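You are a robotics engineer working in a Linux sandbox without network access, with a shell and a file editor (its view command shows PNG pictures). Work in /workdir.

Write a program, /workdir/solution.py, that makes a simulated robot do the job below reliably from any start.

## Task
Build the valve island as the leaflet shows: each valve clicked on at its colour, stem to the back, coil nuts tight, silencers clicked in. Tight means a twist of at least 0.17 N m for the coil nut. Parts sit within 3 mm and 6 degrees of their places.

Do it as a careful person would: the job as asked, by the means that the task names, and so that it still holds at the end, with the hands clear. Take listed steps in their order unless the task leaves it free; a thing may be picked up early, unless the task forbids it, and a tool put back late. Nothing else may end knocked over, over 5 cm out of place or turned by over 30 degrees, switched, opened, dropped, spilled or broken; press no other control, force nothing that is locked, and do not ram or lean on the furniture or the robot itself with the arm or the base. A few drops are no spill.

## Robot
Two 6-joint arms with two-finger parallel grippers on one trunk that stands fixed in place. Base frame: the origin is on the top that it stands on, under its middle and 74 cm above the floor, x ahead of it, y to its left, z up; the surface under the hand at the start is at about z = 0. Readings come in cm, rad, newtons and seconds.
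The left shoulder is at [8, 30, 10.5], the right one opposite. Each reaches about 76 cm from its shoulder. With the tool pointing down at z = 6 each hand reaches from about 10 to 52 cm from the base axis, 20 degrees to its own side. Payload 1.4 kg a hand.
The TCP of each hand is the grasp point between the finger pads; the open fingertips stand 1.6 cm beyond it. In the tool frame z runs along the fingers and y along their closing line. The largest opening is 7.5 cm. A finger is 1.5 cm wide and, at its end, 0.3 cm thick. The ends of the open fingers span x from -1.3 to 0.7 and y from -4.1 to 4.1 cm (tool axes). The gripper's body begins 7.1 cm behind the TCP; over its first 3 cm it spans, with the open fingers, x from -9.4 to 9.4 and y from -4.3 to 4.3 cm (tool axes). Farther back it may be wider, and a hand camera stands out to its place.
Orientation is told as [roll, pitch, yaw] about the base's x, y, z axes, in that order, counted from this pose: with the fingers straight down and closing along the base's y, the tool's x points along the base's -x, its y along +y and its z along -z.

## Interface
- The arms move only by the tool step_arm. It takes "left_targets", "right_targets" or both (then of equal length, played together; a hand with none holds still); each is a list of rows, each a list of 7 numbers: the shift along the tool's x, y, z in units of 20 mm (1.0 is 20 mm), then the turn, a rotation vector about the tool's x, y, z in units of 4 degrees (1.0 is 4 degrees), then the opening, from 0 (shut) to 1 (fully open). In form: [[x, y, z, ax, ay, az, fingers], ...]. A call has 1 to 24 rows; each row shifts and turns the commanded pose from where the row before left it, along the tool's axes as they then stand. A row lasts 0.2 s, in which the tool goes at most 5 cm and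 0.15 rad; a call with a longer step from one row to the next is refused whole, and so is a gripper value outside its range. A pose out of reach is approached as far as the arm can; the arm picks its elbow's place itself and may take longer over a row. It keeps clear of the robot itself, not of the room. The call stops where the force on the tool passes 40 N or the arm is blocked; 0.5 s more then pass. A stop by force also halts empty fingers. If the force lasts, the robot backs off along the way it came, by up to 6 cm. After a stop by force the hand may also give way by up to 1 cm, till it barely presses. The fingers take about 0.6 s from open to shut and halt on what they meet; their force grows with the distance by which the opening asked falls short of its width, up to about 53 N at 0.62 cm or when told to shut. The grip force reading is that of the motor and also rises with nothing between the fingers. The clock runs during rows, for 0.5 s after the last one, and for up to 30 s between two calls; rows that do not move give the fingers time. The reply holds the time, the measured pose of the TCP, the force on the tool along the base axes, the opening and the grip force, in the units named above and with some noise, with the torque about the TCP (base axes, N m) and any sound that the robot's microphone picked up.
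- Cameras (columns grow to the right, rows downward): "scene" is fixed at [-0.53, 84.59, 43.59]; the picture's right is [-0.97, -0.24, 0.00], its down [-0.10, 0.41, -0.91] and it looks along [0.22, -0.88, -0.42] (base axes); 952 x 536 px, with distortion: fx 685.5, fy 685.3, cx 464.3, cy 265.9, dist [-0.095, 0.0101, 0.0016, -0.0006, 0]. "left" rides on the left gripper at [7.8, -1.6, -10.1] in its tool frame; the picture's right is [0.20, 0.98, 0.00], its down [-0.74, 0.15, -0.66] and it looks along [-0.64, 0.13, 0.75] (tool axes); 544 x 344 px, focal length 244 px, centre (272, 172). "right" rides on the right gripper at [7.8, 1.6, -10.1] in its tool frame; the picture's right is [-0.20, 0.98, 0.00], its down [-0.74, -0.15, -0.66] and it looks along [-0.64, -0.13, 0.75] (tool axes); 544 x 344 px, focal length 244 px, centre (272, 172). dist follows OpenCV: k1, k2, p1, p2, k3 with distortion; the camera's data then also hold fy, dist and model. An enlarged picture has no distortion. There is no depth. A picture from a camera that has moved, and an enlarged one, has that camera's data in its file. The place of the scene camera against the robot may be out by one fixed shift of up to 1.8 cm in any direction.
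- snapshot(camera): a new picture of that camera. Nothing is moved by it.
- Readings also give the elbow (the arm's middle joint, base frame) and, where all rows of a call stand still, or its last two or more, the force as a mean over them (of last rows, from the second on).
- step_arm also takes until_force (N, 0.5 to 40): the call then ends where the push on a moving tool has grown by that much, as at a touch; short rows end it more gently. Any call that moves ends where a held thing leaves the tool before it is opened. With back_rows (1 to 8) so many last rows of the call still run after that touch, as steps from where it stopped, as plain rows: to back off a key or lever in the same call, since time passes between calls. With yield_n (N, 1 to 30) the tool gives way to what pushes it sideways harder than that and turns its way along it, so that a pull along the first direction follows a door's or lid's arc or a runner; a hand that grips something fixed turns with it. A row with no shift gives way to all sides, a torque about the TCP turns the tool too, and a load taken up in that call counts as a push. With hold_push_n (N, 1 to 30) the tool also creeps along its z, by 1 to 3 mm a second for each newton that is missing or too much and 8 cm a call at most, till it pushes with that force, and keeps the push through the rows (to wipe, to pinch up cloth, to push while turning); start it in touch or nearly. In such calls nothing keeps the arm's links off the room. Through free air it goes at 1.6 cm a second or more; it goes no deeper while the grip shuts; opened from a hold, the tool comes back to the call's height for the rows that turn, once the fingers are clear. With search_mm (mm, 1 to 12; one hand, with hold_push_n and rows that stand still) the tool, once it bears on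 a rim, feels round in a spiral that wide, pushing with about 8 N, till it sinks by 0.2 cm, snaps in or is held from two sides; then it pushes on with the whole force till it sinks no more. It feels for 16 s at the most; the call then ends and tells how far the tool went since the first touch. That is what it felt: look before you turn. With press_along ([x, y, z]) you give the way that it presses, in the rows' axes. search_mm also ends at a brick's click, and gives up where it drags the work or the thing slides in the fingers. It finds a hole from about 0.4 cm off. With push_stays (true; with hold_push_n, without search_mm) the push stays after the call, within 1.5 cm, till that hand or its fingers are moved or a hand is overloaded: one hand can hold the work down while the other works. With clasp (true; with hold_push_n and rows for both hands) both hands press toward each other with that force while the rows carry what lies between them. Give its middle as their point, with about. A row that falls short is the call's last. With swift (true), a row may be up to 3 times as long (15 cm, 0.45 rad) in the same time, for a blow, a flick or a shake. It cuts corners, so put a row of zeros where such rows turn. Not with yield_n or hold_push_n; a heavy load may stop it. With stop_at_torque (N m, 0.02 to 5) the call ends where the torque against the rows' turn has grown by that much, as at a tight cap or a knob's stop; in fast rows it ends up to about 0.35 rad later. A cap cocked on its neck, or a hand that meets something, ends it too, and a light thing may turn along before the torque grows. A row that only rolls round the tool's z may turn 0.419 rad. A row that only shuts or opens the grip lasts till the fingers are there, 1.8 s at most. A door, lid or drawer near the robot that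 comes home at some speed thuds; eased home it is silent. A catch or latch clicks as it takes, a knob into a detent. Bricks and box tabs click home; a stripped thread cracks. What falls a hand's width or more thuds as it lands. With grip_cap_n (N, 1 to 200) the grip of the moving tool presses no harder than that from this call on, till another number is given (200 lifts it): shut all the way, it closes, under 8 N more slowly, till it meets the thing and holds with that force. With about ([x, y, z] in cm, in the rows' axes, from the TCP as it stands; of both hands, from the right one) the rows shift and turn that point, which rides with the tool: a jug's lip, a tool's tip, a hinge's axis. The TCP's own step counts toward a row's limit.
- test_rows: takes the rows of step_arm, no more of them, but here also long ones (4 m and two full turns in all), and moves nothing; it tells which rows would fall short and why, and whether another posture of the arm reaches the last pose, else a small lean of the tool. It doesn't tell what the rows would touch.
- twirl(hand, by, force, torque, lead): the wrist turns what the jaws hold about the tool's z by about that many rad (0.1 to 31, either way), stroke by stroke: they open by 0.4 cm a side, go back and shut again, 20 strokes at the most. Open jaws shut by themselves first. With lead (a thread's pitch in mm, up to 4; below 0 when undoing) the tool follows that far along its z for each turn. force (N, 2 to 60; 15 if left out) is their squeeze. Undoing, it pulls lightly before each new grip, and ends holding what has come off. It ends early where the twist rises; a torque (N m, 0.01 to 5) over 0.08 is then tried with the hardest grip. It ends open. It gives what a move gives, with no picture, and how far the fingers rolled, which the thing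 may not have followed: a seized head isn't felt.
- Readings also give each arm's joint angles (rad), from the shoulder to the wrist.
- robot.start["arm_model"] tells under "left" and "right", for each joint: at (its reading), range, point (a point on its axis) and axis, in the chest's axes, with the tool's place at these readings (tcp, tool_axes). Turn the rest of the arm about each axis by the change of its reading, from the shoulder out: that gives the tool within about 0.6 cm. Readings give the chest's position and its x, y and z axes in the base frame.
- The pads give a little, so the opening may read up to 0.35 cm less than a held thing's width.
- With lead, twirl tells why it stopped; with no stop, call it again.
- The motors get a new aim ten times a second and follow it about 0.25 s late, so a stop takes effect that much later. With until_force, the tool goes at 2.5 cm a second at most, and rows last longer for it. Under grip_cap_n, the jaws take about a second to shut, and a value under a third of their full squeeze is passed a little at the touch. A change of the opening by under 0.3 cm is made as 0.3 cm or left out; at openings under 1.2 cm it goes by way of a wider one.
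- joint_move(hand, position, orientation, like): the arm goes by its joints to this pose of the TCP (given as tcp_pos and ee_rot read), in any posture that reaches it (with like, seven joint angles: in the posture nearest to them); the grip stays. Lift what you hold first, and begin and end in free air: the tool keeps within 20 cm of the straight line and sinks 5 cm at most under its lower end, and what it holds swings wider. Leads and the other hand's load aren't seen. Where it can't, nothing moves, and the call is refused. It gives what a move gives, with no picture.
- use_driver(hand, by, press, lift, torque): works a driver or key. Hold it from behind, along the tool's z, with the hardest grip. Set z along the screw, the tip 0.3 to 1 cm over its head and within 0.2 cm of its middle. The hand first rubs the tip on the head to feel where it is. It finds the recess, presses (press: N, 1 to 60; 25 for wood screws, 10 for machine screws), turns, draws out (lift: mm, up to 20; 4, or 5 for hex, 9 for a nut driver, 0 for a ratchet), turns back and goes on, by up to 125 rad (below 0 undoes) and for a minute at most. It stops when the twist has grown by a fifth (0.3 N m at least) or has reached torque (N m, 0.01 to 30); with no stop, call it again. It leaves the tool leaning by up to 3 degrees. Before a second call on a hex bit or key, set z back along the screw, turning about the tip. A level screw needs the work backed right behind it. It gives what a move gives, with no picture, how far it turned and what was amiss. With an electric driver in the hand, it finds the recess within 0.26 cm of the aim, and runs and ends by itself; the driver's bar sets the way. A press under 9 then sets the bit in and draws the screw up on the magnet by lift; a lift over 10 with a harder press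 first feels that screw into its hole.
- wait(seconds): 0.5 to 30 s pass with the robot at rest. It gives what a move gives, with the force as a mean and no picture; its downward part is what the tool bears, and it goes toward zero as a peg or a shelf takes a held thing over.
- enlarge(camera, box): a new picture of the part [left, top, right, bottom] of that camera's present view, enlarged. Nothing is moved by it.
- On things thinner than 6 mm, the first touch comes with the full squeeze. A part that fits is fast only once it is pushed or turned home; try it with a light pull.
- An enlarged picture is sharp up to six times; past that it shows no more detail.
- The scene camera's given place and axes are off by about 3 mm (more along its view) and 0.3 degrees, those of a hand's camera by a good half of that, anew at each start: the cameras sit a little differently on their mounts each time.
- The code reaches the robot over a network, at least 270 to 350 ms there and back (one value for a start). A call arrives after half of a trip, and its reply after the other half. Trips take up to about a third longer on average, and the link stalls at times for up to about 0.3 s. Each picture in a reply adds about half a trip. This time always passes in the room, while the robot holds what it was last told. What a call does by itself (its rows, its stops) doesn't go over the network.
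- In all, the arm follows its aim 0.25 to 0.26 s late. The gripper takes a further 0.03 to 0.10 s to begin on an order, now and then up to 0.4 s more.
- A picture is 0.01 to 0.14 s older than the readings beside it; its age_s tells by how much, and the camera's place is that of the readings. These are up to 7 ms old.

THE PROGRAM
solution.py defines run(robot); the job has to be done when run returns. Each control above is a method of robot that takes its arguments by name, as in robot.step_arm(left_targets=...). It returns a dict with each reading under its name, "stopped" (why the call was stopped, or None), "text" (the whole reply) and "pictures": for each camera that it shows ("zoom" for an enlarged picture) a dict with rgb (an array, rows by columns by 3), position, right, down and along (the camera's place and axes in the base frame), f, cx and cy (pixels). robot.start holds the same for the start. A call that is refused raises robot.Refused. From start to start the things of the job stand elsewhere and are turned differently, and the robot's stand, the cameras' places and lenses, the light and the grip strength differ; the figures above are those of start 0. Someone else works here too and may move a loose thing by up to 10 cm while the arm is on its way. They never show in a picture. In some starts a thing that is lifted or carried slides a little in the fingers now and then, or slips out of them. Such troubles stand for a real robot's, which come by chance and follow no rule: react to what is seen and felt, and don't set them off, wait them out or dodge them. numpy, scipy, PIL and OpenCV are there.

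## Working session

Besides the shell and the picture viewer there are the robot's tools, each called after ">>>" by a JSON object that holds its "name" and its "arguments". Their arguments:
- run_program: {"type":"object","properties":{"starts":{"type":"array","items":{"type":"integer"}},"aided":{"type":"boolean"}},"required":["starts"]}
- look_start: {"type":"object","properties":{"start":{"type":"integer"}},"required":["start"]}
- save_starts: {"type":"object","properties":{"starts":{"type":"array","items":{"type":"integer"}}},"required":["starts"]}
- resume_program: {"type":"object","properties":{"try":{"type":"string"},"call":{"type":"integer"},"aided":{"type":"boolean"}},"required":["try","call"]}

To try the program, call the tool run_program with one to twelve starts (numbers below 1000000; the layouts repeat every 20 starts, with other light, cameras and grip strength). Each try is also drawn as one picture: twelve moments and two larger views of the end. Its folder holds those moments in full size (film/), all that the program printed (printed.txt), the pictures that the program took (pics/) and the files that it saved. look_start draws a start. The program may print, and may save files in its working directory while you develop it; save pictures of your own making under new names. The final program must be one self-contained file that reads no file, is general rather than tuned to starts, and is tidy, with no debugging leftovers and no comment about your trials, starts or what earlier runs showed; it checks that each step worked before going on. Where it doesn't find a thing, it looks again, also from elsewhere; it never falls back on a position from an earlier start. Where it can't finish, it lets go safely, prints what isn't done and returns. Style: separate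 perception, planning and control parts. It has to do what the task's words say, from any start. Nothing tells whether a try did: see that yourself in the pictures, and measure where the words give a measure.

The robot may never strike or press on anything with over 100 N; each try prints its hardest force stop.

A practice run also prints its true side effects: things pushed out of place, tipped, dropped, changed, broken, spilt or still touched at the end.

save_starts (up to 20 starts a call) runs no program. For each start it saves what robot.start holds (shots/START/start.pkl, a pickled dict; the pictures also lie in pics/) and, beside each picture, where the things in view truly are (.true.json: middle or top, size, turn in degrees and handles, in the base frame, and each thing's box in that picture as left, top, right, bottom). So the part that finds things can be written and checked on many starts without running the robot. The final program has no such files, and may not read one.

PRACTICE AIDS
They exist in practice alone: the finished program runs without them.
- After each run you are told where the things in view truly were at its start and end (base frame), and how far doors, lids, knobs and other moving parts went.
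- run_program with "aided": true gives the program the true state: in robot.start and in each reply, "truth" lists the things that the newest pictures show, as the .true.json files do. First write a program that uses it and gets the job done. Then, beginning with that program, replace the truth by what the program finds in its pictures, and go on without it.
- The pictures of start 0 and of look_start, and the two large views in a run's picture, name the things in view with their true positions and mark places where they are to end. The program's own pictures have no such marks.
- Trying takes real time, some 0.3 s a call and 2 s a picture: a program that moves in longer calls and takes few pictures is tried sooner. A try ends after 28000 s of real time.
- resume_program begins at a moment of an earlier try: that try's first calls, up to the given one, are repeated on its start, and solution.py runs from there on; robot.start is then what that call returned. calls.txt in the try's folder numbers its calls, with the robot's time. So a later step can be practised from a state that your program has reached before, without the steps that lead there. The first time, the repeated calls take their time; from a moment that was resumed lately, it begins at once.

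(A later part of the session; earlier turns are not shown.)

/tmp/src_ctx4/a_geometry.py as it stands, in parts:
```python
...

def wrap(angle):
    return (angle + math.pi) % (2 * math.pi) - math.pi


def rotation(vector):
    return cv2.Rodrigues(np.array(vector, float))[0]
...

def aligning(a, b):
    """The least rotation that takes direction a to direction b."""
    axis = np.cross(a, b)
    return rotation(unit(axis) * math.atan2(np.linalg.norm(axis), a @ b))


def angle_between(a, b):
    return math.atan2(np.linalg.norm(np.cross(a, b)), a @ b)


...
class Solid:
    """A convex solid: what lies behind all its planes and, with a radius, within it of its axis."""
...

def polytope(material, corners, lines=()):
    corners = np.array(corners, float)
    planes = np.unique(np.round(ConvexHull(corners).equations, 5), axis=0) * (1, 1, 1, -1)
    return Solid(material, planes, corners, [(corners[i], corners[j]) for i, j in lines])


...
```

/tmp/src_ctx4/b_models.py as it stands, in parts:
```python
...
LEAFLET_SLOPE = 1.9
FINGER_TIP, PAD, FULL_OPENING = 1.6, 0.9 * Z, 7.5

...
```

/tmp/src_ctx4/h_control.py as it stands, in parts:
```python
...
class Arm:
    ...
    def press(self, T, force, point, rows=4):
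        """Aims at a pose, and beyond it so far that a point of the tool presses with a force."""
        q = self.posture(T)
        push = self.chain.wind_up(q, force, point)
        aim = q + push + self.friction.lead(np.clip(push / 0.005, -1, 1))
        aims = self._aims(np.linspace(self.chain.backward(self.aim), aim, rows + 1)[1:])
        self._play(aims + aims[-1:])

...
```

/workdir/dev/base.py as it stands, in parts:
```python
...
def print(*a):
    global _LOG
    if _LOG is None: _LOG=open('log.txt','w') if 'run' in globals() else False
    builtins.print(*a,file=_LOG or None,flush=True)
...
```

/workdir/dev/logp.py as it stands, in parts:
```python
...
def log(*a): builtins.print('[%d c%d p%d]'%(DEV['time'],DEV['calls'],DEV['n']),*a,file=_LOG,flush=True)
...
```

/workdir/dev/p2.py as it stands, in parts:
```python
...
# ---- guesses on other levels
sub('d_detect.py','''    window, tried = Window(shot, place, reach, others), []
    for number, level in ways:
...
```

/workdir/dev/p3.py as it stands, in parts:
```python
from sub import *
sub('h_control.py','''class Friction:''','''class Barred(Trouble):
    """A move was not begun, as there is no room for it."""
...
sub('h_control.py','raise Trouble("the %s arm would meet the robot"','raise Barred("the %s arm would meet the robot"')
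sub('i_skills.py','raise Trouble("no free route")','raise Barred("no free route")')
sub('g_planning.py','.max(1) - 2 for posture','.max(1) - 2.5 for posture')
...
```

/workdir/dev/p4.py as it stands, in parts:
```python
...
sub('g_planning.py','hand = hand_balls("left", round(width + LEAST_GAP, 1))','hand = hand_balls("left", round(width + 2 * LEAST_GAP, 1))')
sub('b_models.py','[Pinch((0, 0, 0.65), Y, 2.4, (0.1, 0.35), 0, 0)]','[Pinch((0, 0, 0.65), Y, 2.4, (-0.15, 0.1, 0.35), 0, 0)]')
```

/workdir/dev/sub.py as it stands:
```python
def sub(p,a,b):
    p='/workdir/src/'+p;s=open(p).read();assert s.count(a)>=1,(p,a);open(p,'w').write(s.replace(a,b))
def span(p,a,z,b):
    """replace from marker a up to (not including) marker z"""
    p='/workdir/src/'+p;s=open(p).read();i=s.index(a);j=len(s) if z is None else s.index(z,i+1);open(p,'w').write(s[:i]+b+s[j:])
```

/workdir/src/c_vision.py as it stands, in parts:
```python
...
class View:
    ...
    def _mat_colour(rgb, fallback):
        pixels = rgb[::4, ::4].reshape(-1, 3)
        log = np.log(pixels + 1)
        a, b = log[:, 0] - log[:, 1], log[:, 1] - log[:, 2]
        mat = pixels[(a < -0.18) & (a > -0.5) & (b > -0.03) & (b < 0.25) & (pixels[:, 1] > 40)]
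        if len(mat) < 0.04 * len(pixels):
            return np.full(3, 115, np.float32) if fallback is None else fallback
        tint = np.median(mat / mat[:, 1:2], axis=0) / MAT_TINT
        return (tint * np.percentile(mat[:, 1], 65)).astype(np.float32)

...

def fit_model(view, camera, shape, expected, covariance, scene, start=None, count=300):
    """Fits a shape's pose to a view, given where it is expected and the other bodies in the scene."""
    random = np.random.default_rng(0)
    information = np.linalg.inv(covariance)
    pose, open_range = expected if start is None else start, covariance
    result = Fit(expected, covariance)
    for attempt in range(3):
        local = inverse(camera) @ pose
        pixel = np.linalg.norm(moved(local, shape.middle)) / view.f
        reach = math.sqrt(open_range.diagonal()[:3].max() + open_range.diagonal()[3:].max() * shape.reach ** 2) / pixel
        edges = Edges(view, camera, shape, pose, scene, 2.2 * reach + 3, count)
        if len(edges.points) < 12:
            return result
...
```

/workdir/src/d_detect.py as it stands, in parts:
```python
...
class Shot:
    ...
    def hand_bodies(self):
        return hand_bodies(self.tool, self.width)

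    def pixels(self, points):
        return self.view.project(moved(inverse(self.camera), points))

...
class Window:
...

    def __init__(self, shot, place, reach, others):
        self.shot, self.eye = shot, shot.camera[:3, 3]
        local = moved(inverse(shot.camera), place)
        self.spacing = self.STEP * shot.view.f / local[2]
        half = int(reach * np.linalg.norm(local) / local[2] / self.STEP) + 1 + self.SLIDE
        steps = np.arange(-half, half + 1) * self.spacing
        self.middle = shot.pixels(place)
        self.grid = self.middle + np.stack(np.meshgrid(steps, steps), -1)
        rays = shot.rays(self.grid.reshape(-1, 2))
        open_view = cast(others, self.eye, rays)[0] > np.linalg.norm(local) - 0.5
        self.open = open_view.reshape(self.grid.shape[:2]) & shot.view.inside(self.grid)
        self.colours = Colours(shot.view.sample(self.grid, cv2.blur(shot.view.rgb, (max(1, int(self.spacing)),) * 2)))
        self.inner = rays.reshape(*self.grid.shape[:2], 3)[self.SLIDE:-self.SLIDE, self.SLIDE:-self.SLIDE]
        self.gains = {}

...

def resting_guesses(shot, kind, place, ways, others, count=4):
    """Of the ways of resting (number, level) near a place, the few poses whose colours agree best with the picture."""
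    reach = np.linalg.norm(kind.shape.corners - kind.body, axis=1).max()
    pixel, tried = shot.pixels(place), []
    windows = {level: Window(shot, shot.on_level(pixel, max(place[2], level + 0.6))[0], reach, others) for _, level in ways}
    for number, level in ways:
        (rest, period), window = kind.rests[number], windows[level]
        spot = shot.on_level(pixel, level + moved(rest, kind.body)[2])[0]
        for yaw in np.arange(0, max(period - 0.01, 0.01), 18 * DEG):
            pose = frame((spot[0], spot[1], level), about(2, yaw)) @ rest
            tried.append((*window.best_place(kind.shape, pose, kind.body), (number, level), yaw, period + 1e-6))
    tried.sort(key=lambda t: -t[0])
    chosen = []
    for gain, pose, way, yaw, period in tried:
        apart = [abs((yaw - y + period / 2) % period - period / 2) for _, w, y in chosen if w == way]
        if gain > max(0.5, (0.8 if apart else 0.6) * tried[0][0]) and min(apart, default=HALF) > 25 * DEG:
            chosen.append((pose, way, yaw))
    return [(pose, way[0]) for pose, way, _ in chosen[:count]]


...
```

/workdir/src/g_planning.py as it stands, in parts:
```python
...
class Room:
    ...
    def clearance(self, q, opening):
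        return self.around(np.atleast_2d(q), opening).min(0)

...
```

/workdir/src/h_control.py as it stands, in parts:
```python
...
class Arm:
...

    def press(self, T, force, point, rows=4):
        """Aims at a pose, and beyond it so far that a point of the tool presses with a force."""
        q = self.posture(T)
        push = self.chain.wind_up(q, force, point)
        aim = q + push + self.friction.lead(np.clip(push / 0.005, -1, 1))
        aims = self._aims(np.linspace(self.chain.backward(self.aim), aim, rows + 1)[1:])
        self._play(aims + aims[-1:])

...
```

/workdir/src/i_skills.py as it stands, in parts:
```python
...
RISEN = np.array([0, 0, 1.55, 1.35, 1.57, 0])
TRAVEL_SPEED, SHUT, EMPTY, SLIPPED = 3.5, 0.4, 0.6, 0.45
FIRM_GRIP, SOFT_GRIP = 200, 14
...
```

```bash
cd /workdir; cat src/g_planning.py; 
```

```text
# ======================================================================================
# Planning: room for the hand, routes, viewpoints, and grasps with the regrasps between them
# ======================================================================================

PARKED = np.array([-0.8, -0.15, 1.55, 1.35, 1.57, 0.8])
READY = np.array([0.0, -0.1, 1.7, 1.35, 1.57, 0.0])
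JOINT_MARGIN = 0.06
HAND_MARKS = np.array([(0, 0, FINGER_TIP), (-9, 0, -7), (8, 0, -11)])
LEAST_GAP, OVERLAP, REGRASP_COST = 0.7, 0.7, 2.5
NUT_GRIP, STROKE_STEP = 0.5, 0.05


def carried(poses, points):
    """Points of a body at each of many poses."""
    return points @ poses[..., :3, :3].swapaxes(-1, -2) + poses[..., None, :3, 3]


def balls(points, radius):
    """Rows of x, y, z and radius."""
    return np.c_[points, np.full(len(points), radius)]


@functools.lru_cache
def hand_balls(hand, opening):
    """Balls that cover a hand, in the tool's frame."""
    parts = [balls(PALM.solids[0].skin(1.6), 0.5), balls([(-4.4, 0, z) for z in (-11, -14, -17)], 3.6)]
    lens = np.array([8.5, -1.8 if hand == "left" else 1.8, -10.9])
    parts += [balls([lens, lens - 1.5 * Z], 2.1), balls(np.linspace((-1.4, 0, -12), lens, 8), 1.1)]
    for sign, finger in FINGERS.items():
        tip, blade, root = finger.solids
        for points, radius in ((np.vstack([tip.corners, tip.skin(0.55)]), 0.0), (blade.skin(1.1), 0.25), (root.skin(1.5), 0.4)):
            parts.append(balls(points + Y * sign * opening / 2, radius))
    return np.vstack(parts)


class Room:
    """How much room a hand has among the things of the scene and the robot's own body."""

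    def __init__(self, scene, hand, postures, without=None):
        self.scene, self.hand, self.calibration = scene, hand, scene.calibration
        self.chain = self.calibration.chains[hand]
        fixed = [(TRUNK, np.eye(4))] + [(ARM_BASE, frame(chain.base)) for chain in self.calibration.chains.values()]
        self.bodies = [(shape, inverse(pose)) for shape, pose in scene.bodies(without) + fixed]
        other = HANDS[1 - HANDS.index(hand)]
        chain, q = self.calibration.chains[other], postures[other]
        shoulder, elbow, fore, wrist = chain.joints(q)
        self.robot = np.vstack([balls(np.linspace(shoulder, elbow, 7), 5.0), balls(np.linspace(elbow, fore, 7), 8.0),
                                balls([wrist, *moved(chain.forward(q), [(-4, 0, -7), (0, 0, -2), (7, 0, -11)])], 6.5),
                                balls(np.linspace(0 * Z, (-8.4, 0, 30), 9), 5.9),
                                *(balls(c.base + np.linspace((0, -8, 3.5), (0, 8, 3.5), 5), 4.8) for c in (chain, self.chain))])

    def at_points(self, points, radii=0.0):
        """Distances of points, or of balls, from everything but the table; they count up to 3 cm."""
        room = np.full(len(points), 3.0) + radii
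        if self.scene.manifold_shape is not None:
            room = np.minimum(room, self.scene.clutter.distance(points) - 0.2)
        for shape, into in self.bodies:
            local = moved(into, points)
            close = np.maximum(shape.low - local, local - shape.high).max(1) < room
            if close.any():
                room[close] = np.minimum(room[close], shape.distance(local[close]))
        return room - radii

    def around(self, q, opening, load=None):
        """For each posture, the hand's distance from things, its height above the table and its distance from the robot."""
        cover = hand_balls(self.hand, round(opening, 1))
        if load is not None:
            cover = np.vstack([cover, balls(load, 0.1)])
        points, radii = carried(self.calibration.tool(self.hand, q), cover[:, :3]), cover[:, 3]
        things = self.at_points(points.reshape(-1, 3), np.tile(radii, len(q))).reshape(len(q), -1).min(1)
        joints = self.chain.joints(q)
        wrist = np.stack([joints[:, 2], joints[:, 3], joints[:, 3] + self.chain.wrist_axes(q)[:, :, 0] * 5], axis=1)
        things = np.minimum(things, self.at_points(wrist.reshape(-1, 3), 4.0).reshape(-1, 3).min(1))
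        some = (radii > 1) | (np.arange(len(radii)) % 4 == 0)
        some[ConvexHull(cover[:, :3]).vertices] = True
        robot = self._from_robot(q, np.concatenate([points[:, some], wrist], axis=1), np.r_[radii[some], 4.5, 3.5, 3.8])
        return np.array([things, (points[..., 2] - radii).min(1), robot])

    def _from_robot(self, q, points, radii):
        """For each posture, the distance of its balls from the robot, and from postures that the robot has barred."""
        joints = self.chain.joints(q)
        upper_arm = np.linspace(joints[:, 0], joints[:, 1], 7, axis=1)
        middles = np.concatenate([upper_arm, np.broadcast_to(self.robot[:, :3], (len(q), len(self.robot), 3))], axis=1)
        gaps = np.linalg.norm(points[:, :, None] - middles[:, None], axis=3) - np.r_[[4.6] * 7, self.robot[:, 3]]
        barred = [12 * np.abs(q - posture).max(1) - 2.5 for posture in self.chain.barred]
        return np.min([(gaps.min(2) - radii).min(1), *barred], axis=0)

    def clearance(self, q, opening):
        return self.around(np.atleast_2d(q), opening).min(0)

    def joint_margin(self, tools, rise):
        """How far the joints stay from their limits at tool poses, and on rising from them."""
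        postures = (self.calibration.posture(self.hand, frame(Z * up) @ tools) for up in (0, rise))
        return np.minimum(*(self.calibration.margin(self.hand, q) for q in postures))

    def _raised(self, q, up, back):
        T = self.chain.forward(q)
        q = self.chain.backward(shifted(T, up * Z - back * unit((T[:3, 3] - self.chain.base) * (1, 1, 0))))
        q = np.clip(q, self.chain.limits[:, 0] + 0.04, self.chain.limits[:, 1] - 0.04)
        q[3] -= max(0, 0.04 - self.calibration.play(self.hand, q)[1])
        return q

    def _lack(self, path, opening, load):
        """How much room a path lacks, summed along it; infinite if it comes too close anywhere.

        What is asked for, from things, the table and the robot, grows as the hand moves sideways from the path's ends.
        """
        q = np.vstack([np.linspace(a, b, 2 + int(np.abs(b - a).max() / 0.04)) for a, b in zip(path, path[1:])])
        room, marks = self.around(q, opening, load), carried(self.chain.forward(q), HAND_MARKS)[..., :2]
        asked = np.array([[2.5], [2.0], [1.5]])
        for end in (0, -1):
            away = np.linalg.norm(marks - marks[end], axis=2).max(1)
            asked = np.minimum(asked, room[:, [end]] - 0.25 + np.outer((0.5, 0.3, 0.1), away))
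        return np.inf if (room < np.minimum(asked, 1.3) - 0.6).any() else (np.maximum(0, asked - room) ** 2).sum()

    def route(self, start, end, opening, load=None):
        """Postures that lead clear of everything from one posture to another, or None."""
        lifts = [(0, 0), (3, 0), (6, 0), (9, 0), (13, 0), (3, 5), (8, 5), (13, 8), (18, 12)]
        firsts, lasts = ([self._raised(q, *lift) for lift in lifts] for q in (start, end))
        paths = [np.array([start, a, b, end]) for a in firsts for b in lasts]
        paths.sort(key=lambda path: np.linalg.norm(np.diff(path[:, :4], axis=0), axis=1).sum())
        paths += [np.array([start, a, READY, b, end]) for a in firsts[2::2] for b in lasts[2::2]]
        best = (np.inf, None)
        for path in paths:
            best = min(best, (self._lack(path, opening, load), path[1:]), key=lambda pair: pair[0])
            if best[0] < 0.05:
                break
        return best[1]

    def viewpoint(self, q_now, points, distance, random, normals=None, opening=0.4):
        """A posture from which the camera sees points well, from the side of their normals. Returns its worth too."""
        count, mount = 3000, self.calibration.mount(self.hand)
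        yaw, pitch, roll = random.uniform((-math.pi, -0.6, -0.4), (math.pi, 0.6, 0.4), (count, 3)).T
        tools = np.tile(np.eye(4), (count, 1, 1))
        tools[:, :3, :3] = about(2, yaw) @ about(1, pitch) @ about(0, roll) @ TOOL_DOWN
        sights = np.c_[random.uniform((-0.4, -0.5), (0.4, -0.25), (count, 2)), np.ones(count)]
        sights *= distance * random.uniform(0.85, 1.3, (count, 1)) / np.linalg.norm(sights, axis=1, keepdims=True)
        tools[:, :3, 3] = points.mean(0) - (tools[:, :3, :3] @ moved(mount, sights)[..., None])[..., 0]
        q = self.calibration.posture(self.hand, tools)
        reached = (self.calibration.margin(self.hand, q) > JOINT_MARGIN) & (tools[:, 2, 3] > 5)
        q, tools = q[reached], tools[reached]
        offsets = points - (tools @ mount)[:, None, :3, 3]
        local, ranges = offsets @ (tools @ mount)[:, :3, :3], np.linalg.norm(offsets, axis=2)
        rays = offsets / ranges[..., None]
        worth = (np.abs(local[..., :2]) < local[..., 2:] * (1.05, 0.66)).all(2) * distance / ranges
        if normals is None:
            worth = worth * ramp(-rays[..., 2], 0.3, 0.8) * (1 - 0.3 * ramp(-rays[..., 2], 0.9, 0.97))
        else:
            worth = worth * ramp(-(rays * normals).sum(2), 0.2, 0.5)
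        effort = 0.04 * np.abs(q - q_now).sum(1)
        best = (0.0, None)
        for i in np.argsort(effort - worth.mean(1))[:80]:
            if worth[i].mean() - effort[i] > best[0] and self.clearance(q[i], opening)[0] > 2:
                bodies = hand_bodies(tools[i], opening) + self.scene.bodies()
                seen = cast(bodies, (tools[i] @ mount)[:3, 3], rays[i])[0] > ranges[i] - 0.3
                best = max(best, ((worth[i] * seen).mean() - effort[i], q[i]), key=lambda pair: pair[0])
        return best


@functools.lru_cache
def grasps_of(kind):
    """All grasps of a kind of part: the tool's pose in the part's frame, the width gripped, and a cost."""
    poses, widths, costs = [], [], []
    for point, axis, width, depths, aside, cost in kind.pinches:
        hand = hand_balls("left", round(width + 2 * LEAST_GAP, 1))
        endwise = axis[2] != 0
        closings = (axis,) if kind.round and not endwise else (axis, -axis)
        steps = range(1 if kind.round and endwise else 48)
        for closing, step, depth, side in itertools.product(closings, steps, depths, sorted({-aside, 0, aside})):
            z = rotation(axis * step * 7.5 * DEG) @ (X if endwise else -Z)
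            x = np.cross(closing, z)
            T = frame(point + (depth - FINGER_TIP) * z + side * x, np.c_[x, closing, z])
            if (kind.shape.distance(moved(T, hand[:, :3])) - hand[:, 3]).min() > 0.2:
                poses.append(T)
                widths.append(width)
                costs.append(cost + 0.8 * (1 - depth / max(depths)) + 0.6 * (side != 0) + 6 * max(0, OVERLAP - depth - point[2]))
    return np.array(poses), np.array(widths), np.array(costs)


class Place:
    """Somewhere that a part may be, and how far the hand must be able to rise there; a seat has its y on the manifold."""

    def __init__(self, pose, rise, y=None):
        self.pose, self.rise, self.y, self.final = pose, rise, y, y is not None


def rise_over(kind, pose):
    """How far the hand must rise for its fingertips to clear a part."""
    return np.ptp(moved(pose, kind.shape.corners)[:, 2]) + 1.5


class Move:
    """One carry: which hand takes which part with what tool pose and width, and where the part goes."""

    def __init__(self, part, hand, tool, width, place, put, cost):
        self.part, self.hand, self.tool, self.width = part, hand, tool, width
        self.place, self.put, self.cost = place, put, cost


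class Carrying:
    """Plans how one part gets to one of its goals, if need be by way of free spots on the table.

    A node is one hand in one grasp with the part at one place. Nodes are costed roughly in bulk, and checked
    for room only when the cheapest chain of carries uses them. The slant is a further cost on the directions of
    the tool's axes, which brings about other grasps than those that have led to trouble.
    """

    def __init__(self, scene, part, goals, slant, spots=(), width=None):
        self.scene, self.part = scene, part
        self.grasps, self.widths, self.grasp_costs = grasps_of(part.kind)
        if part.grip is not None:
            self.grasps = np.concatenate([self.grasps, inverse(part.grip)[None]])
            self.widths, self.grasp_costs = np.r_[self.widths, width], np.r_[self.grasp_costs, 1.0]
        self.rooms = {hand: Room(scene, hand, dict.fromkeys(HANDS, PARKED), part) for hand in HANDS}
        self.places, self.nodes = [], []
        self._add([Place(part.pose, rise_over(part.kind, part.pose))])
        self._add(goals)
        for rest, period in (part.kind.rests[n] for n in part.kind.steady if spots and (part.mishaps or n < part.kind.usual)):
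            yaws = np.arange(0, FULL, 20 * DEG) if period else [0.0]
            rise = rise_over(part.kind, rest)
            self._add([Place(frame(spot, about(2, yaw)) @ rest, rise) for spot in spots for yaw in yaws])
        self.place, self.hand, self.grasp, self.tool, self.cost = (np.concatenate(a) for a in zip(*self.nodes))
        self.key = self.hand * len(self.grasps) + self.grasp
        self.cost += (self.tool[:, :3, :3] * slant).sum((1, 2)) + np.linalg.norm(slant, axis=0).sum()
        self.final = np.array([place.final for place in self.places])[self.place]
        self.checked = np.zeros(len(self.cost), bool)

    def _add(self, places):
        """Adds the nodes of places that differ only by a shift and a yaw."""
        first, final, kind = len(self.places), places[0].final, self.part.kind
        self.places += places
        local = (kind.alike[:, None] @ self.grasps).reshape(-1, 4, 4)
        grasp = np.tile(np.arange(len(self.grasps)), len(kind.alike))
        tools = places[0].pose @ local
        cover = hand_balls("left", 3.0)
        lowest = (tools[:, 2, :3] @ cover[:, :3].T + tools[:, 2, 3:] - cover[:, 3]).min(1)
        tilt = np.arccos(np.clip(-tools[:, 2, 2], -1, 1))
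        keep = (lowest > 0.04) & (np.abs(tools[:, 2, 1]) < (0.2 if first else 0.45)) & (tilt < (kind.seat.tilt if final else 1.05))
        cost = (self.grasp_costs[grasp] + (1.5 if final else 0.6) * tilt + 3 * np.abs(tools[:, 2, 1]))[keep]
        tools = np.array([place.pose for place in places])[:, None] @ local[keep]
        if final:
            cost = cost + 0.3 * (1 + tools[..., 0, 0]) + 2 * np.maximum(0, -tools[..., 2, 0] - 0.35)
        for number, hand in enumerate(HANDS):
            margin = self.rooms[hand].joint_margin(tools, places[0].rise)
            place, index = np.nonzero(margin > JOINT_MARGIN)
            self.nodes.append((first + place, np.full(len(place), number), grasp[keep][index], tools[place, index],
                               (cost + 3 * np.maximum(0, 0.25 - margin))[place, index]))

    def _check(self, node):
        hand, place = HANDS[self.hand[node]], self.places[self.place[node]]
        room, tool = self.rooms[hand], self.tool[node]
        q = self.scene.calibration.posture(hand, [tool, shifted(tool, place.rise * Z)])
        things, table, robot = room.around(q, self.widths[self.grasp[node]] + LEAST_GAP).min(1)
        if self.place[node] and not place.final:
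            things = min(things, room.at_points(moved(place.pose, self.part.kind.shape.skin)).min() - 1)
        self.checked[node] = True
        self.cost[node] += np.maximum(0, (0.7 - things, 0.25 - table, 2.5 - robot)) @ (2.5, 4, 1.2)
        if things < 0.1 or robot < -1.3:
            self.cost[node] = np.inf

    def _cheapest(self, held):
        """The nodes of the cheapest chain: take, put, take, put and so on; a held part is not taken first."""
        start, between_ = self.place == 0, (self.place > 0) & ~self.final
        putting = np.where(self.final, self.cost, np.inf)
        for _ in range(4):
            onward = np.full(2 * len(self.grasps), np.inf)
            np.minimum.at(onward, self.key, putting)
            taking = self.cost + onward[self.key]
            leaving = np.full(len(self.places), np.inf)
            np.minimum.at(leaving, self.place, taking)
            putting = np.where(between_, self.cost + REGRASP_COST + leaving[self.place], putting)
        choice, chain = np.where(start, taking, np.inf) if held is None else np.where(held, putting, np.inf), []
        if not np.isfinite(choice.min(initial=np.inf)):
            return np.inf, []
        total = choice.min()
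        while not (chain and self.final[chain[-1]]):
            chain.append(node := int(choice.argmin()))
            if (len(chain) + (held is not None)) % 2:
                choice = np.where(self.key == self.key[node], putting, np.inf)
            else:
                choice = np.where(self.place == self.place[node], taking, np.inf)
        return total, chain

    def _solve(self, held=None):
        for _ in range(600):
            total, chain = self._cheapest(held)
            if self.checked[chain].all():
                return total, chain
            for node in chain:
                if not self.checked[node]:
                    self._check(node)
        return np.inf, []

    def first_move(self):
        for node in np.flatnonzero(self.place == 0):
            self._check(node)
        total, chain = self._solve()
        return self._move(*chain[:2], total) if chain else None

    def move_of_held(self, hand):
        """Where the part goes next from the grip that a hand has on it."""
        held = self.key == (HANDS.index(hand) + 1) * len(self.grasps) - 1
        self.cost[held & self.final] += 20 * self.part.needs_regrasp
        total, chain = self._solve(held)
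        return self._move(chain[0], chain[0], total) if chain else None

    def _move(self, take, put, total):
        return Move(self.part, HANDS[self.hand[take]], self.tool[take], self.widths[self.grasp[take]],
                    self.places[self.place[put]], self.tool[put], total)


def free_spots(scene, part, random, count=14):
    """Spots of bare table, well spread, where a part can be set down and taken again."""
    x, y = np.meshgrid(np.arange(11.0, 44, 1.5), scene.manifold[1, 3] + np.arange(-27.0, 27, 1.5))
    spots = np.c_[x.ravel(), y.ravel(), np.zeros(x.size)]
    room = Room(scene, HANDS[0], dict.fromkeys(HANDS, PARKED), part)
    ring = np.vstack([about(2, np.arange(8) * math.pi / 4) @ X * radius for radius in (1.5, 4)]) + Z * 0.5
    spots = spots[room.at_points((spots[:, None] + ring).reshape(-1, 3)).reshape(len(spots), -1).min(1) > 1.5]
    chosen = list(spots[random.permutation(len(spots))[:1]])
    while 0 < len(chosen) < min(count, len(spots)):
        chosen.append(spots[np.linalg.norm(spots[:, None] - chosen, axis=2).min(1).argmax()])
    return chosen


def plan_move(scene, parts, goals, random, variety):
    """The first carry of the cheapest way to bring one of the parts to one of the goals, or None."""
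    def cheapest(moves):
        return min(filter(None, moves), key=lambda move: move.cost, default=None)

    slant = random.normal(0, 0.15, (3, 3)) * variety
    direct = cheapest(Carrying(scene, part, goals, slant).first_move() for part in parts)
    if direct and direct.cost < REGRASP_COST + 2:
        return direct
    return cheapest(Carrying(scene, part, goals, slant, free_spots(scene, part, random)).first_move() for part in parts)


def plan_held(scene, part, hand, width, goals, random):
    """The carry for a part that is in a hand already, or None."""
    return Carrying(scene, part, goals, np.zeros((3, 3)), free_spots(scene, part, random), width).move_of_held(hand)


def plan_lay_down(scene, part, hand, tool, random):
    """A carry that lays a held part on the nearest bare table just as it hangs, or None."""
    room, pose = Room(scene, hand, dict.fromkeys(HANDS, PARKED)), tool @ part.grip
    lowest = min(moved(pose, part.kind.shape.corners)[:, 2].min(), tool[2, 3] - FINGER_TIP)
    for shift in sorted(free_spots(scene, part, random, 40) - np.r_[pose[:2, 3], lowest], key=np.linalg.norm):
        put = shifted(tool, shift)
        q = scene.calibration.posture(hand, put)
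        if room.joint_margin(put, 4) > 0 and room.around(q[None], FULL_OPENING)[::2].min() > 0:
            return Move(part, hand, tool, None, Place(shifted(pose, shift), rise_over(part.kind, pose)), put, 0)
    return None


def adapted(scene, move):
    """A move with its end made to suit the grip that the hand truly has, or None if it then lacks room."""
    put = nearest_tool(move.part.kind, move.place.pose, move.part.grip, move.put)
    room = Room(scene, move.hand, dict.fromkeys(HANDS, PARKED))
    clearances = room.around(scene.calibration.posture(move.hand, put)[None], move.width + LEAST_GAP)[:, 0]
    if room.joint_margin(put, move.place.rise) < JOINT_MARGIN / 3 or (clearances < (-0.1, -0.35, -1.5)).any():
        return None
    return Move(move.part, move.hand, move.tool, move.width, move.place, put, move.cost)


def seat_pose(scene, kind, y, above=0.0):
    return scene.manifold @ kind.seated(y, above)


def seat_of(scene, kind, y):
    """Where a part is let go at a station or port; the place's rise takes it just clear of what it goes over."""
    return Place(seat_pose(scene, kind, y, kind.seat.drop), kind.seat.entry - kind.seat.drop + 1.0, y)


def nearest_tool(kind, pose, grip, near):
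    """The tool pose that has a held part at a pose: of those that are alike, the nearest to another."""
    if kind.round:
        R = (inverse(pose) @ near @ grip)[:3, :3]
        return pose @ turned(Z * math.atan2(R[1, 0] - R[0, 1], R[0, 0] + R[1, 1])) @ inverse(grip)
    return min(pose @ kind.alike @ inverse(grip), key=lambda tool: separation(tool, near)[1])


def upright_tools(pose, tip, yaws):
    """Tool poses that point down along a pose's z, with the fingertips at a height above its origin."""
    return np.array([pose @ frame(Z * (tip + FINGER_TIP), about(2, yaw) @ TOOL_DOWN) for yaw in yaws])


def turnable(scene, hand, tools):
    """Which tool poses a hand can take, leaning by no more than a grip on a nut allows."""
    calibration, chain = scene.calibration, scene.calibration.chains[hand]
    q = calibration.leaning_posture(hand, tools)
    upright = (calibration.tool(hand, q)[:, :3, 2] * tools[:, :3, 2]).sum(1) > math.cos(3.5 * DEG)
    return upright & (calibration.margin(hand, q) > 0.02) & (np.abs(q[:, 5]) < chain.limits[5, 1] - 0.12)


def plan_strokes(scene, y):
    """The hand for the nut at a station, and the yaws, clockwise, of its longest stroke. The nearer hand is steadier."""
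    seat, yaws, choices = seat_pose(scene, NUT, y), np.arange(FULL, -FULL, -STROKE_STEP), []
    for hand, chain in scene.calibration.chains.items():
        runs, count = ndimage.label(turnable(scene, hand, upright_tools(seat, NUT_GRIP, yaws)))
        stroke = max((yaws[runs == n + 1] for n in range(count)), key=len, default=yaws[:0])
        choices.append((min(len(stroke), 40) - 0.5 * np.linalg.norm(seat[:3, 3] - chain.base), hand, stroke))
    return max(choices, key=lambda choice: choice[0])[1:]


def plan_first_stroke(scene, hand, y, tool):
    """Tool poses that turn a held nut clockwise about its stem, by up to half a turn."""
    seat = seat_pose(scene, NUT, y)
    tools = seat @ np.array([turned(-Z * angle) for angle in np.arange(0, HALF, STROKE_STEP)]) @ inverse(seat) @ tool
    return tools[:max(1, np.cumprod(turnable(scene, hand, tools)).sum())]


def plan_nut_entry(scene, move):
    """The tool's pose for putting a held nut on: with room for a first stroke, and a view from the front or back."""
    seat, room = move.place.pose, Room(scene, move.hand, dict.fromkeys(HANDS, PARKED))
    tools = seat @ NUT.alike @ inverse(seat) @ move.put
    strokes = np.array([len(plan_first_stroke(scene, move.hand, move.place.y, tool)) for tool in tools]) * STROKE_STEP
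    worth = np.minimum(strokes, 1.6) + np.abs(tools[:, 0, 0]) - 0.2 * tools[:, 0, 0]
    return tools[np.argmax(worth + 40 * np.minimum(room.joint_margin(tools, move.place.rise), JOINT_MARGIN))]


def plan_upright(scene, part, tip, opening, yaw_step, turn):
    """The hand and tool pose that best bring the fingertips to a height on a seated part; also if that is turned."""
    seat, choices = seat_pose(scene, part.kind, part.seat), []
    tools, starts = (upright_tools(seat, tip, np.arange(0, FULL, yaw_step) + yaw) for yaw in (0, turn))
    for hand in HANDS:
        room = Room(scene, hand, dict.fromkeys(HANDS, PARKED), part)
        clear = np.minimum(*(room.clearance(scene.calibration.leaning_posture(hand, T), opening) for T in (tools, starts)))
        worth = np.minimum(room.joint_margin(tools, 5), 0.25) + 0.3 * np.minimum(clear, 0.8) - 0.03 * tools[:, 0, 0]
        usable = turnable(scene, hand, tools) & turnable(scene, hand, starts) & (clear > 0.07)
        choices += [(w, hand, T) for w, T in zip(worth[usable], tools[usable])]
    return max(choices, key=lambda choice: choice[0], default=(0, None, None))[1:]


def search_places(scene, near):
    """Places to look at for a missing part: round where it was last, then all over the table; with the search's centre."""
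    around = [] if near is None else [(near * (1, 1, 0) + 9 * way, near) for way in (0 * X, Y, -Y, X, -X)]
    return around + [(moved(scene.manifold, (x, y, 0)), None) for y in (0, 20, -20, 33, -33) for x in (15, -7)]


def manifold_views(scene, hand):
    """Postures high over the manifold, much like those in which the hand will work on it; or facing it from afar."""
    chain, side = scene.calibration.chains[hand], 1 if hand == "left" else -1
    tools = [scene.manifold @ frame((x, side * y, 15), about(2, side * yaw) @ TOOL_DOWN)
             for x, y, yaw in ((-2, 9, 0.5), (-2, 0, 0), (-3, -6, -0.5))]
    views = [q for q in chain.backward(np.array(tools)) if scene.calibration.margin(hand, q) > 0.02]
    x, y, _ = scene.manifold[:3, 3] - chain.base
    if math.hypot(x, y) > 35:
        waist = chain.signs[0] * math.atan2(y, x)
        views += [np.array([waist + 0.2 * turn, 0.3, 1.4, 1.3, 1.57, turn]) for turn in (0, 0.3, 0.6)]
    return views[:3]
```

```bash
cd /workdir; cat src/[a-z]_*.py | grep -v '#dev$' > /tmp/final.py; python - <<'E'
import ast,collections,re
src=open('/tmp/final.py').read()
t=ast.parse(src)
defs=[]
for n in ast.walk(t):
    if isinstance(n,(ast.FunctionDef,ast.ClassDef)): defs.append(n.name)
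for n in t.body:
    if isinstance(n,ast.Assign):
        for x in ast.walk(n.targets[0]):
            if isinstance(x,ast.Name): defs.append(x.id)
for n in ast.walk(t):
    if isinstance(n,ast.Attribute) and isinstance(n.ctx,ast.Store): defs.append(n.attr)
loads=collections.Counter()
for n in ast.walk(t):
    if isinstance(n,ast.Name) and isinstance(n.ctx,ast.Load): loads[n.id]+=1
    if isinstance(n,ast.Attribute) and isinstance(n.ctx,ast.Load): loads[n.attr]+=1
print('unused',sorted({d for d in defs if not loads[d] and not d.startswith('__')}))
# unused params / locals
for f in ast.walk(t):
    if isinstance(f,ast.FunctionDef):
        used={n.id for n in ast.walk(f) if isinstance(n,ast.Name) and isinstance(n.ctx,ast.Load)}
        for a in f.args.args:
            if a.arg not in used and a.arg!='self': print('param',f.name,a.arg)
        st={n.id for n in ast.walk(f) if isinstance(n,ast.Name) and isinstance(n.ctx,ast.Store)}
        for s in st-used-{'_'}: print('local',f.name,s)
# default params never passed
calls=collections.defaultdict(list)
for n in ast.walk(t):
    if isinstance(n,ast.Call):
        nm=n.func.id if isinstance(n.func,ast.Name) else n.func.attr if isinstance(n.func,ast.Attribute) else None
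        calls[nm].append(n)
for c in ast.walk(t):
  for f in getattr(c,'body',[]) if isinstance(c,(ast.Module,ast.ClassDef)) else []:
    if isinstance(f,ast.FunctionDef):
        nm=c.name if f.name=='__init__' else f.name
        args=[a.arg for a in f.args.args if a.arg!='self']
        for i,a in enumerate(args):
            if i>=len(args)-len(f.args.defaults):
                if not any(len(k.args)>i or any(w.arg in (a,None) for w in k.keywords) or any(isinstance(x,ast.Starred) for x in k.args) for k in calls[nm]): print('default never passed',nm,a)
L=src.split('\n')
print(len(L),'lines; >120:',sum(len(l)>120 for l in L),'>125:',sum(len(l)>125 for l in L),'max',max(map(len,L)))
E
cat dev/logp.py | head -120; cat dev/sum.sh
```

```text
unused ['aligning', 'run', 'wrap']
default never passed polytope lines
default never passed fit_model start
default never passed resting_guesses count
default never passed viewpoint opening
default never passed press rows
2848 lines; >120: 42 >125: 14 max 142

import builtins,pickle,time,os
np.set_printoptions(precision=2,suppress=True,linewidth=170)
_LOG=open('log.txt','w');_T0=time.time();DEV=dict(n=0,truth=[],robot=None,calls=0,time=0)
def log(*a): builtins.print('[%d c%d p%d]'%(DEV['time'],DEV['calls'],DEV['n']),*a,file=_LOG,flush=True)
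DUMP=True
_init=Scene.__init__
def _spy_init(self,*a): _init(self,*a);DEV['scene']=self
Scene.__init__=_spy_init
class Spy:
    def __init__(s,r): s._r=r;s.start=r.start;s.Refused=r.Refused;DEV['robot']=s
    def __getattr__(s,n):
        f=getattr(s._r,n)
        def g(**k):
            DEV['calls']+=1;r=f(**k);DEV['time']=r.get('time_s',DEV['time'])
            if r.get('pictures'): DEV['truth']=r.get('truth') or []
            if r.get('stopped'): log('   STOPPED',n,r['stopped'])
            for l in r['text'].split('\n'):
                if n=="twirl" and not l.startswith(("left_","right_","chest","time")) or "heard" in l.lower() or 'click' in l or 'thud' in l or ('reach' in l and 'every row' not in l): log('   TEXT',l[:200])
            return r
        return g
def keep(shot,picture):
    DEV['n']+=1;shot.n=DEV['n'];shot.fits=[];shot.truth=DEV['truth'];shot.picture=picture
_NAMES={'black gasket':'gasket','solenoid coil':'coil'}
def truth_of(part,pose=None):
    c=moved(part.pose if pose is None else pose,part.kind.shape.middle)
    o=[o for o in DEV['truth'] if _NAMES.get(o['name'],o['name'])==part.kind.name]
    if not o: return ''
    o=min(o,key=lambda o:np.linalg.norm(c-o['centre']))
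    return 'TRUTH %s yaw %s tilt %s err %s'%(o['centre'],o['yaw'],o['tilt'],c-o['centre'])
def show(shot,fit,name='manifold'):
    if not hasattr(shot,'n'): return
    if DUMP: pickle.dump(dict(n=shot.n,pic={**shot.picture,'rgb':cv2.imencode('.png',shot.picture['rgb'])[1]},balance=shot.view.balance,camera=shot.camera,tool=shot.tool,width=shot.width,name=name,pose=fit.pose,q=fit.quality,
        colours=DEV['scene'].colours,manifold=DEV['scene'].manifold,parts=[(p.kind.name,p.pose if p.grip is None else shot.tool@p.grip) for p in DEV['scene'].parts]),open('fits.pkl','ab'))
    view=shot.view;shot.fits.append(fit)
    im=np.clip(view.rgb*view.balance,0,255).astype(np.uint8)[:,:,::-1].copy()
    for f in shot.fits:
        e=f.edges
        if e is None: continue
        px=view.project(moved(inverse(e.camera)@f.pose,e.points));w=e.nearest(e.linearised(f.pose)[0],1.5)[1]
        for p,k in zip(px,w): cv2.circle(im,(int((p[0]-.5)*16),int((p[1]-.5)*16)),12,(0,255,0) if k>.4 else (255,0,255),-1,cv2.LINE_AA,4)
    cv2.imwrite('f%03d.jpg'%shot.n,im[::-1,::-1],[1,90])
def save_state(w,name):
    sc=w.scene
    pickle.dump(dict(calls=DEV['calls'],n=DEV['n'],cal=w.calibration.__dict__|{'chains':{h:c.__dict__ for h,c in w.calibration.chains.items()}},hand=w.arm.hand,last=[(k.name,v) for k,v in sc.last_seen.items()],colours=sc.colours,rack=sc.rack,unseen=np.packbits(sc.clutter.unseen),balance=w.balance,
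        parts=[p.__dict__|{'kind':p.kind.name} for p in sc.parts],arms={h:{k:v for k,v in a.__dict__.items() if k in('opening','in_step','aim','q','width')}|{'fr':a.friction.__dict__} for h,a in w.arms.items()},
        lens={h:{k:v for k,v in w.lenses[h].items()} for h in HANDS}),open('state_%s.pkl'%name,'wb'))
    log('STATE',name)
def load_state(w,data):
    c=pickle.loads(data);sc=w.scene
    for h,d in c['cal'].pop('chains').items(): w.calibration.chains[h].__dict__.update(d)
    w.calibration.__dict__.update(c['cal']);sc.colours=c['colours'];sc.manifold_shape=manifold_shape(sc.colours);sc.rack=c['rack']
    sc.clutter.unseen=np.unpackbits(c['unseen'])[:sc.clutter.unseen.size].reshape(sc.clutter.unseen.shape)>0;w.balance=c['balance'];w.lenses=c['lens']
    K={k.name:k for k in NEEDED}
    for d in c['parts']:
        p=Part(K[d['kind']],None,0);m=d.pop('mounted',False);p.__dict__.update(d);p.firm=d.get("firm",d.get("tight") and d.get("seat") is not None);p.seat=min(STATIONS,key=lambda y:abs(y-(inverse(sc.manifold)@p.pose)[1,3])) if m else p.seat;p.kind=K[d['kind']];p.label=np.r_[p.label,[-9.]*(24-len(p.label))];sc.parts.append(p)
        if p.grip is not None: w.held=p
    for h,d in c['arms'].items(): w.arms[h].friction.__dict__.update(d.pop('fr'));w.arms[h].__dict__.update(d)
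    w.arm=w.arms[c.get('hand',max(HANDS,key=lambda h:np.abs(w.arms[h].q-PARKED).max()))];sc.last_seen={K[k]:v for k,v in c.get('last',[])}
    DEV['calls']=c['calls'];DEV['n']=c['n']
def resumed(robot,path):
    import copy
    data=STATE_DATA
    w=Fitter.__new__(Fitter);w.robot=robot=Spy(robot);cal=w.calibration=Calibration.__new__(Calibration);cal.chains={h:Chain.__new__(Chain) for h in HANDS}
    w.scene=Scene(cal);w.random=np.random.default_rng(0);w.held=None;w.arms={};w.gauges=collections.defaultdict(TwistGauge)
    for h in HANDS:
        a=w.arms[h]=Arm.__new__(Arm);a.robot=robot;a.hand=h;a.calibration=cal;a.chain=cal.chains[h];a.friction=Friction();a.clicked=False;a.trim=np.eye(4);a.reply=robot.start;a.twist=0
    load_state(w,data);return w
def err(w,arm,seat):
    P=arm.pose@w.held.grip;T=nearest_tool(w.held.kind,seat,w.held.grip,arm.pose)@w.held.grip
    return to_step(inverse(T)@P)*(1,1,1,57,57,57)*([1]*6 if T[0,0]>0 else [-1,-1,1,-1,-1,1])

_run=run
_Job_init=Job.__init__
def _job_init(self,robot):
    if 'STATE_DATA' in globals():
        self.fitter=resumed(robot._r,'');self.robot=self.fitter.robot;self.scene=self.fitter.scene;self.attempt=0
        self.survey=lambda:None
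        if 'prepare' in globals(): prepare(self)
    else: _Job_init(self,robot)
Job.__init__=_job_init
def run(robot):
    _run(Spy(robot))
    log('END','real %d s'%(time.time()-_T0),'cpu %d'%time.process_time())
#!/bin/bash
# sum.sh run : troubles of each start
for d in /workdir/runs/$1*; do echo "== $(basename $d): $(tail -1 $d/printed.txt | cut -c1-200) | $(grep END $d/log.txt | cut -c1-60)"; grep -E "TROUBLE|STOPPED|thud|TEXT.*reach" $d/log.txt | grep -v "every row" | cut -c1-170 | head -${2:-12}; done
```

```bash
cd /workdir; cp -r src /tmp/src_ctx5; cd dev; cat sub.py; python - <<'E'
from sub import *
sub('a_geometry.py','''def wrap(angle):
    return (angle + math.pi) % (2 * math.pi) - math.pi


''','')
span('a_geometry.py','def aligning(a, b):','def angle_between','')
sub('a_geometry.py','def polytope(material, corners, lines=()):','def polytope(material, corners):')
sub('a_geometry.py','    return Solid(material, planes, corners, [(corners[i], corners[j]) for i, j in lines])','    return Solid(material, planes, corners)')
sub('c_vision.py','scene, start=None, count=300','scene, count=300')
sub('c_vision.py','expected if start is None else start, covariance','expected, covariance')
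sub('c_vision.py','''        log = np.log(pixels + 1)
        a, b = log[:, 0] - log[:, 1], log[:, 1] - log[:, 2]
        mat = pixels[(a < -0.18) & (a > -0.5) & (b > -0.03) & (b < 0.25) & (pixels[:, 1] > 40)]
''','''        red, green, blue = np.log(pixels + 1).T
        mat = pixels[(np.abs(green - red - 0.34) < 0.16) & (np.abs(green - blue - 0.11) < 0.14) & (pixels[:, 1] > 40)]
''')
sub('d_detect.py','others, count=4):','others):')
sub('d_detect.py','chosen[:count]]','chosen[:4]]')
sub('g_planning.py','random, normals=None, opening=0.4):','random, normals=None):')
sub('g_planning.py','self.clearance(q[i], opening)[0] > 2','self.clearance(q[i], SHUT)[0] > 2')
sub('g_planning.py','hand_bodies(tools[i], opening) + self.scene','hand_bodies(tools[i], SHUT) + self.scene')
sub('b_models.py','FINGER_TIP, PAD, FULL_OPENING = 1.6, 0.9 * Z, 7.5','FINGER_TIP, PAD, FULL_OPENING, SHUT = 1.6, 0.9 * Z, 7.5, 0.4')
sub('i_skills.py','TRAVEL_SPEED, SHUT, EMPTY, SLIPPED = 3.5, 0.4, 0.6, 0.45','TRAVEL_SPEED, EMPTY, SLIPPED = 3.5, 0.6, 0.45')
sub('h_control.py','def press(self, T, force, point, rows=4):','def press(self, T, force, point):')
sub('h_control.py','aim, rows + 1)[1:])','aim, 5)[1:])')
E
cd ..; grep -n -A4 "def angle_between" src/a_geometry.py; grep -v '#dev$' src/*.py | awk -F: '{f=$1; sub(/^[^:]*:/,""); if (length($0)>120) print f": "$0}'
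```

```text
def sub(p,a,b):
    p='/workdir/src/'+p;s=open(p).read();assert s.count(a)>=1,(p,a);open(p,'w').write(s.replace(a,b))
def span(p,a,z,b):
    """replace from marker a up to (not including) marker z"""
    p='/workdir/src/'+p;s=open(p).read();i=s.index(a);j=len(s) if z is None else s.index(z,i+1);open(p,'w').write(s[:i]+b+s[j:])
45:def angle_between(a, b):
46-    return math.atan2(np.linalg.norm(np.cross(a, b)), a @ b)
47-
48-
49-def frame(p=(0, 0, 0), R=None):
src/b_models.py:                        [Pinch((0, 0, 1.6), Y, 3.2, (0.6, 1.1), 0, 0), Pinch((0, 0, 1.5), X, 5.6, (0.2, 0.6, 1.1), 0.7, 0.3)],
src/b_models.py:                        cylinder("black", (0, 0, SPIGOT), 0.95, 0.57, rims=(0,)), cylinder("black", (0, 0, 0), 0.5, SPIGOT)]),
src/c_vision.py:         self.scores = peak * agreement * contrast ** 2 / (contrast ** 2 + 0.07 ** 2) * self.view.inside(line[:, k:-k], 2)
src/c_vision.py:         return ((self.view.project(seen) - self.pixels) * self.normals).sum(1), np.c_[slope, np.cross(self.points, slope)]
src/d_detect.py:                     yield frame((first + second) * (0.5, 0.5, 0) + R @ (3.4, -(STATIONS[i] + STATIONS[j]) / 2, 0), R), order
src/d_detect.py:     windows = {level: Window(shot, shot.on_level(pixel, max(place[2], level + 0.6))[0], reach, others) for _, level in ways}
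src/d_detect.py:     """Fits a part by its edges. The fit's quality also counts its colours, and its share tells how much was in sight."""
src/d_detect.py:     """Grey values on a grid over the -x face of a coil, and the face's height in pixels; zero if it does not show well."""
src/d_detect.py:     """Above zero if a coil's -x face shows the light label, the more so with its text upright; below zero if it does not."""
src/d_detect.py:     grey, height, square = face_picture(shot, pose, np.linspace(-0.9, 0.9, 13), np.c_[[-1.05, -0.9, -0.25, 0, 0.25, 0.9, 1.05]], others)
src/d_detect.py:     return np.array([label_evidence(shot, pose @ turn, others) + sum(hole_evidence(shot, pose @ turn @ end, others) for end in ends)
src/e_scene.py:         for starts, ranges, gain in (([0], (0.4, 7, 1.5), 0.04), ([0], (0.9, 16, 3), 0.04), ([20, -20, 40, -40, 60, -60], (0.6, 9, 2), 0.08)):
src/e_scene.py:         fit = max((fit_leaning(shot, part.kind, shifted(shot.tool @ part.grip, -drop * Z), others) for drop in range(4)),
src/e_scene.py:         return to_step(inverse(self.manifold @ part.kind.seated(part.seat)) @ part.pose) * (1, 1, 1, 1, 1, not part.kind.round)
src/e_scene.py:         core = moved(part.pose, body + np.vstack([share * (part.kind.shape.solids[0].corners - body) for share in (0, 0.5)]))
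src/e_scene.py:                 fit = fit_model(shot.view, shot.camera, RACK, pose, resting_doubt(pose, 0.3, 2 * DEG), self.surroundings(shot))
src/f_kinematics.py:         return self.base + np.stack([planar[..., 0] * np.cos(waist), planar[..., 0] * np.sin(waist), planar[..., 1]], -1)
src/f_kinematics.py:         return np.minimum(q[..., 2], elbow + 0.1) - STRETCHED, np.minimum(chain.limits[3, 1] - q[..., 3], WRIST_STOP - wrist)
src/g_planning.py:         for points, radius in ((np.vstack([tip.corners, tip.skin(0.55)]), 0.0), (blade.skin(1.1), 0.25), (root.skin(1.5), 0.4)):
src/g_planning.py:                                 *(balls(c.base + np.linspace((0, -8, 3.5), (0, 8, 3.5), 5), 4.8) for c in (chain, self.chain))])
src/g_planning.py:         """For each posture, the hand's distance from things, its height above the table and its distance from the robot."""
src/g_planning.py:                 costs.append(cost + 0.8 * (1 - depth / max(depths)) + 0.6 * (side != 0) + 6 * max(0, OVERLAP - depth - point[2]))
src/g_planning.py:     """Somewhere that a part may be, and how far the hand must be able to rise there; a seat has its y on the manifold."""
src/g_planning.py:         for rest, period in (part.kind.rests[n] for n in part.kind.steady if spots and (part.mishaps or n < part.kind.usual)):
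src/g_planning.py:         keep = (lowest > 0.04) & (np.abs(tools[:, 2, 1]) < (0.2 if first else 0.45)) & (tilt < (kind.seat.tilt if final else 1.05))
src/g_planning.py:     """The hand for the nut at a station, and the yaws, clockwise, of its longest stroke. The nearer hand is steadier."""
src/g_planning.py:         clear = np.minimum(*(room.clearance(scene.calibration.leaning_posture(hand, T), opening) for T in (tools, starts)))
src/g_planning.py:     """Places to look at for a missing part: round where it was last, then all over the table; with the search's centre."""
src/h_control.py:         """The rows that lead from the commanded pose through others, rounded as the robot rounds them; and their end."""
src/h_control.py:         """Asks the robot whether commanded poses keep clear of itself, also once a grip is opened; notes any that does not."""
src/h_control.py:             position, orientation, like = (self.reply[self.hand + name] for name in ("_tcp_pos", "_ee_rot", "_joint angles"))
src/h_control.py:         for T in self.chain.forward(np.clip(postures, self.chain.limits[:, 0] + 0.003, self.chain.limits[:, 1] - 0.003)):
src/h_control.py:         Rest is a number of still rows at the end; free tells that the hand touches nothing; test has the way tried first.
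src/h_control.py:             aims = self._aims(start + np.array([0.7 * error + self.friction.lead(sides)] * 3 + [error + self.friction.lead(0)]))
src/i_skills.py:         """Looks over the table with both hands, calibrates at least so many of them on the manifold and finds the parts."""
src/i_skills.py:         """Finds the pose of a part that lies under the hand. The height at which it seems to rest tells the hand's own."""
src/i_skills.py:         shot = shot or self.shoot(moved(self.arm.pose @ part.grip, part.kind.shape.middle + 1.3 * part.kind.shape.reach * CROSS))
src/j_fitting.py:         self.see_grip(self.see_island(seat_pose(self.scene, part.kind, y), moved(self.arm.pose @ grip, part.kind.shape.corners)))
src/j_fitting.py:         """A part's small step from its seat, seen from where the hand is or else from elsewhere; None if it is not there."""
src/j_fitting.py:         """Looks at every part that shows on the island, and more closely at any that seems amiss. Returns the faults."""
src/j_fitting.py:         shot = self.look_at(moved(scene.manifold, [(-1.5, y, z) for y in PORTS + STATIONS for z in (5, 9)]), 22, -X[None])
src/k_job.py:         return ["%d x %s" % (len(left), kind.name) for kind, seats in self.steps() if (left := self.open_seats(kind, seats))]
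```

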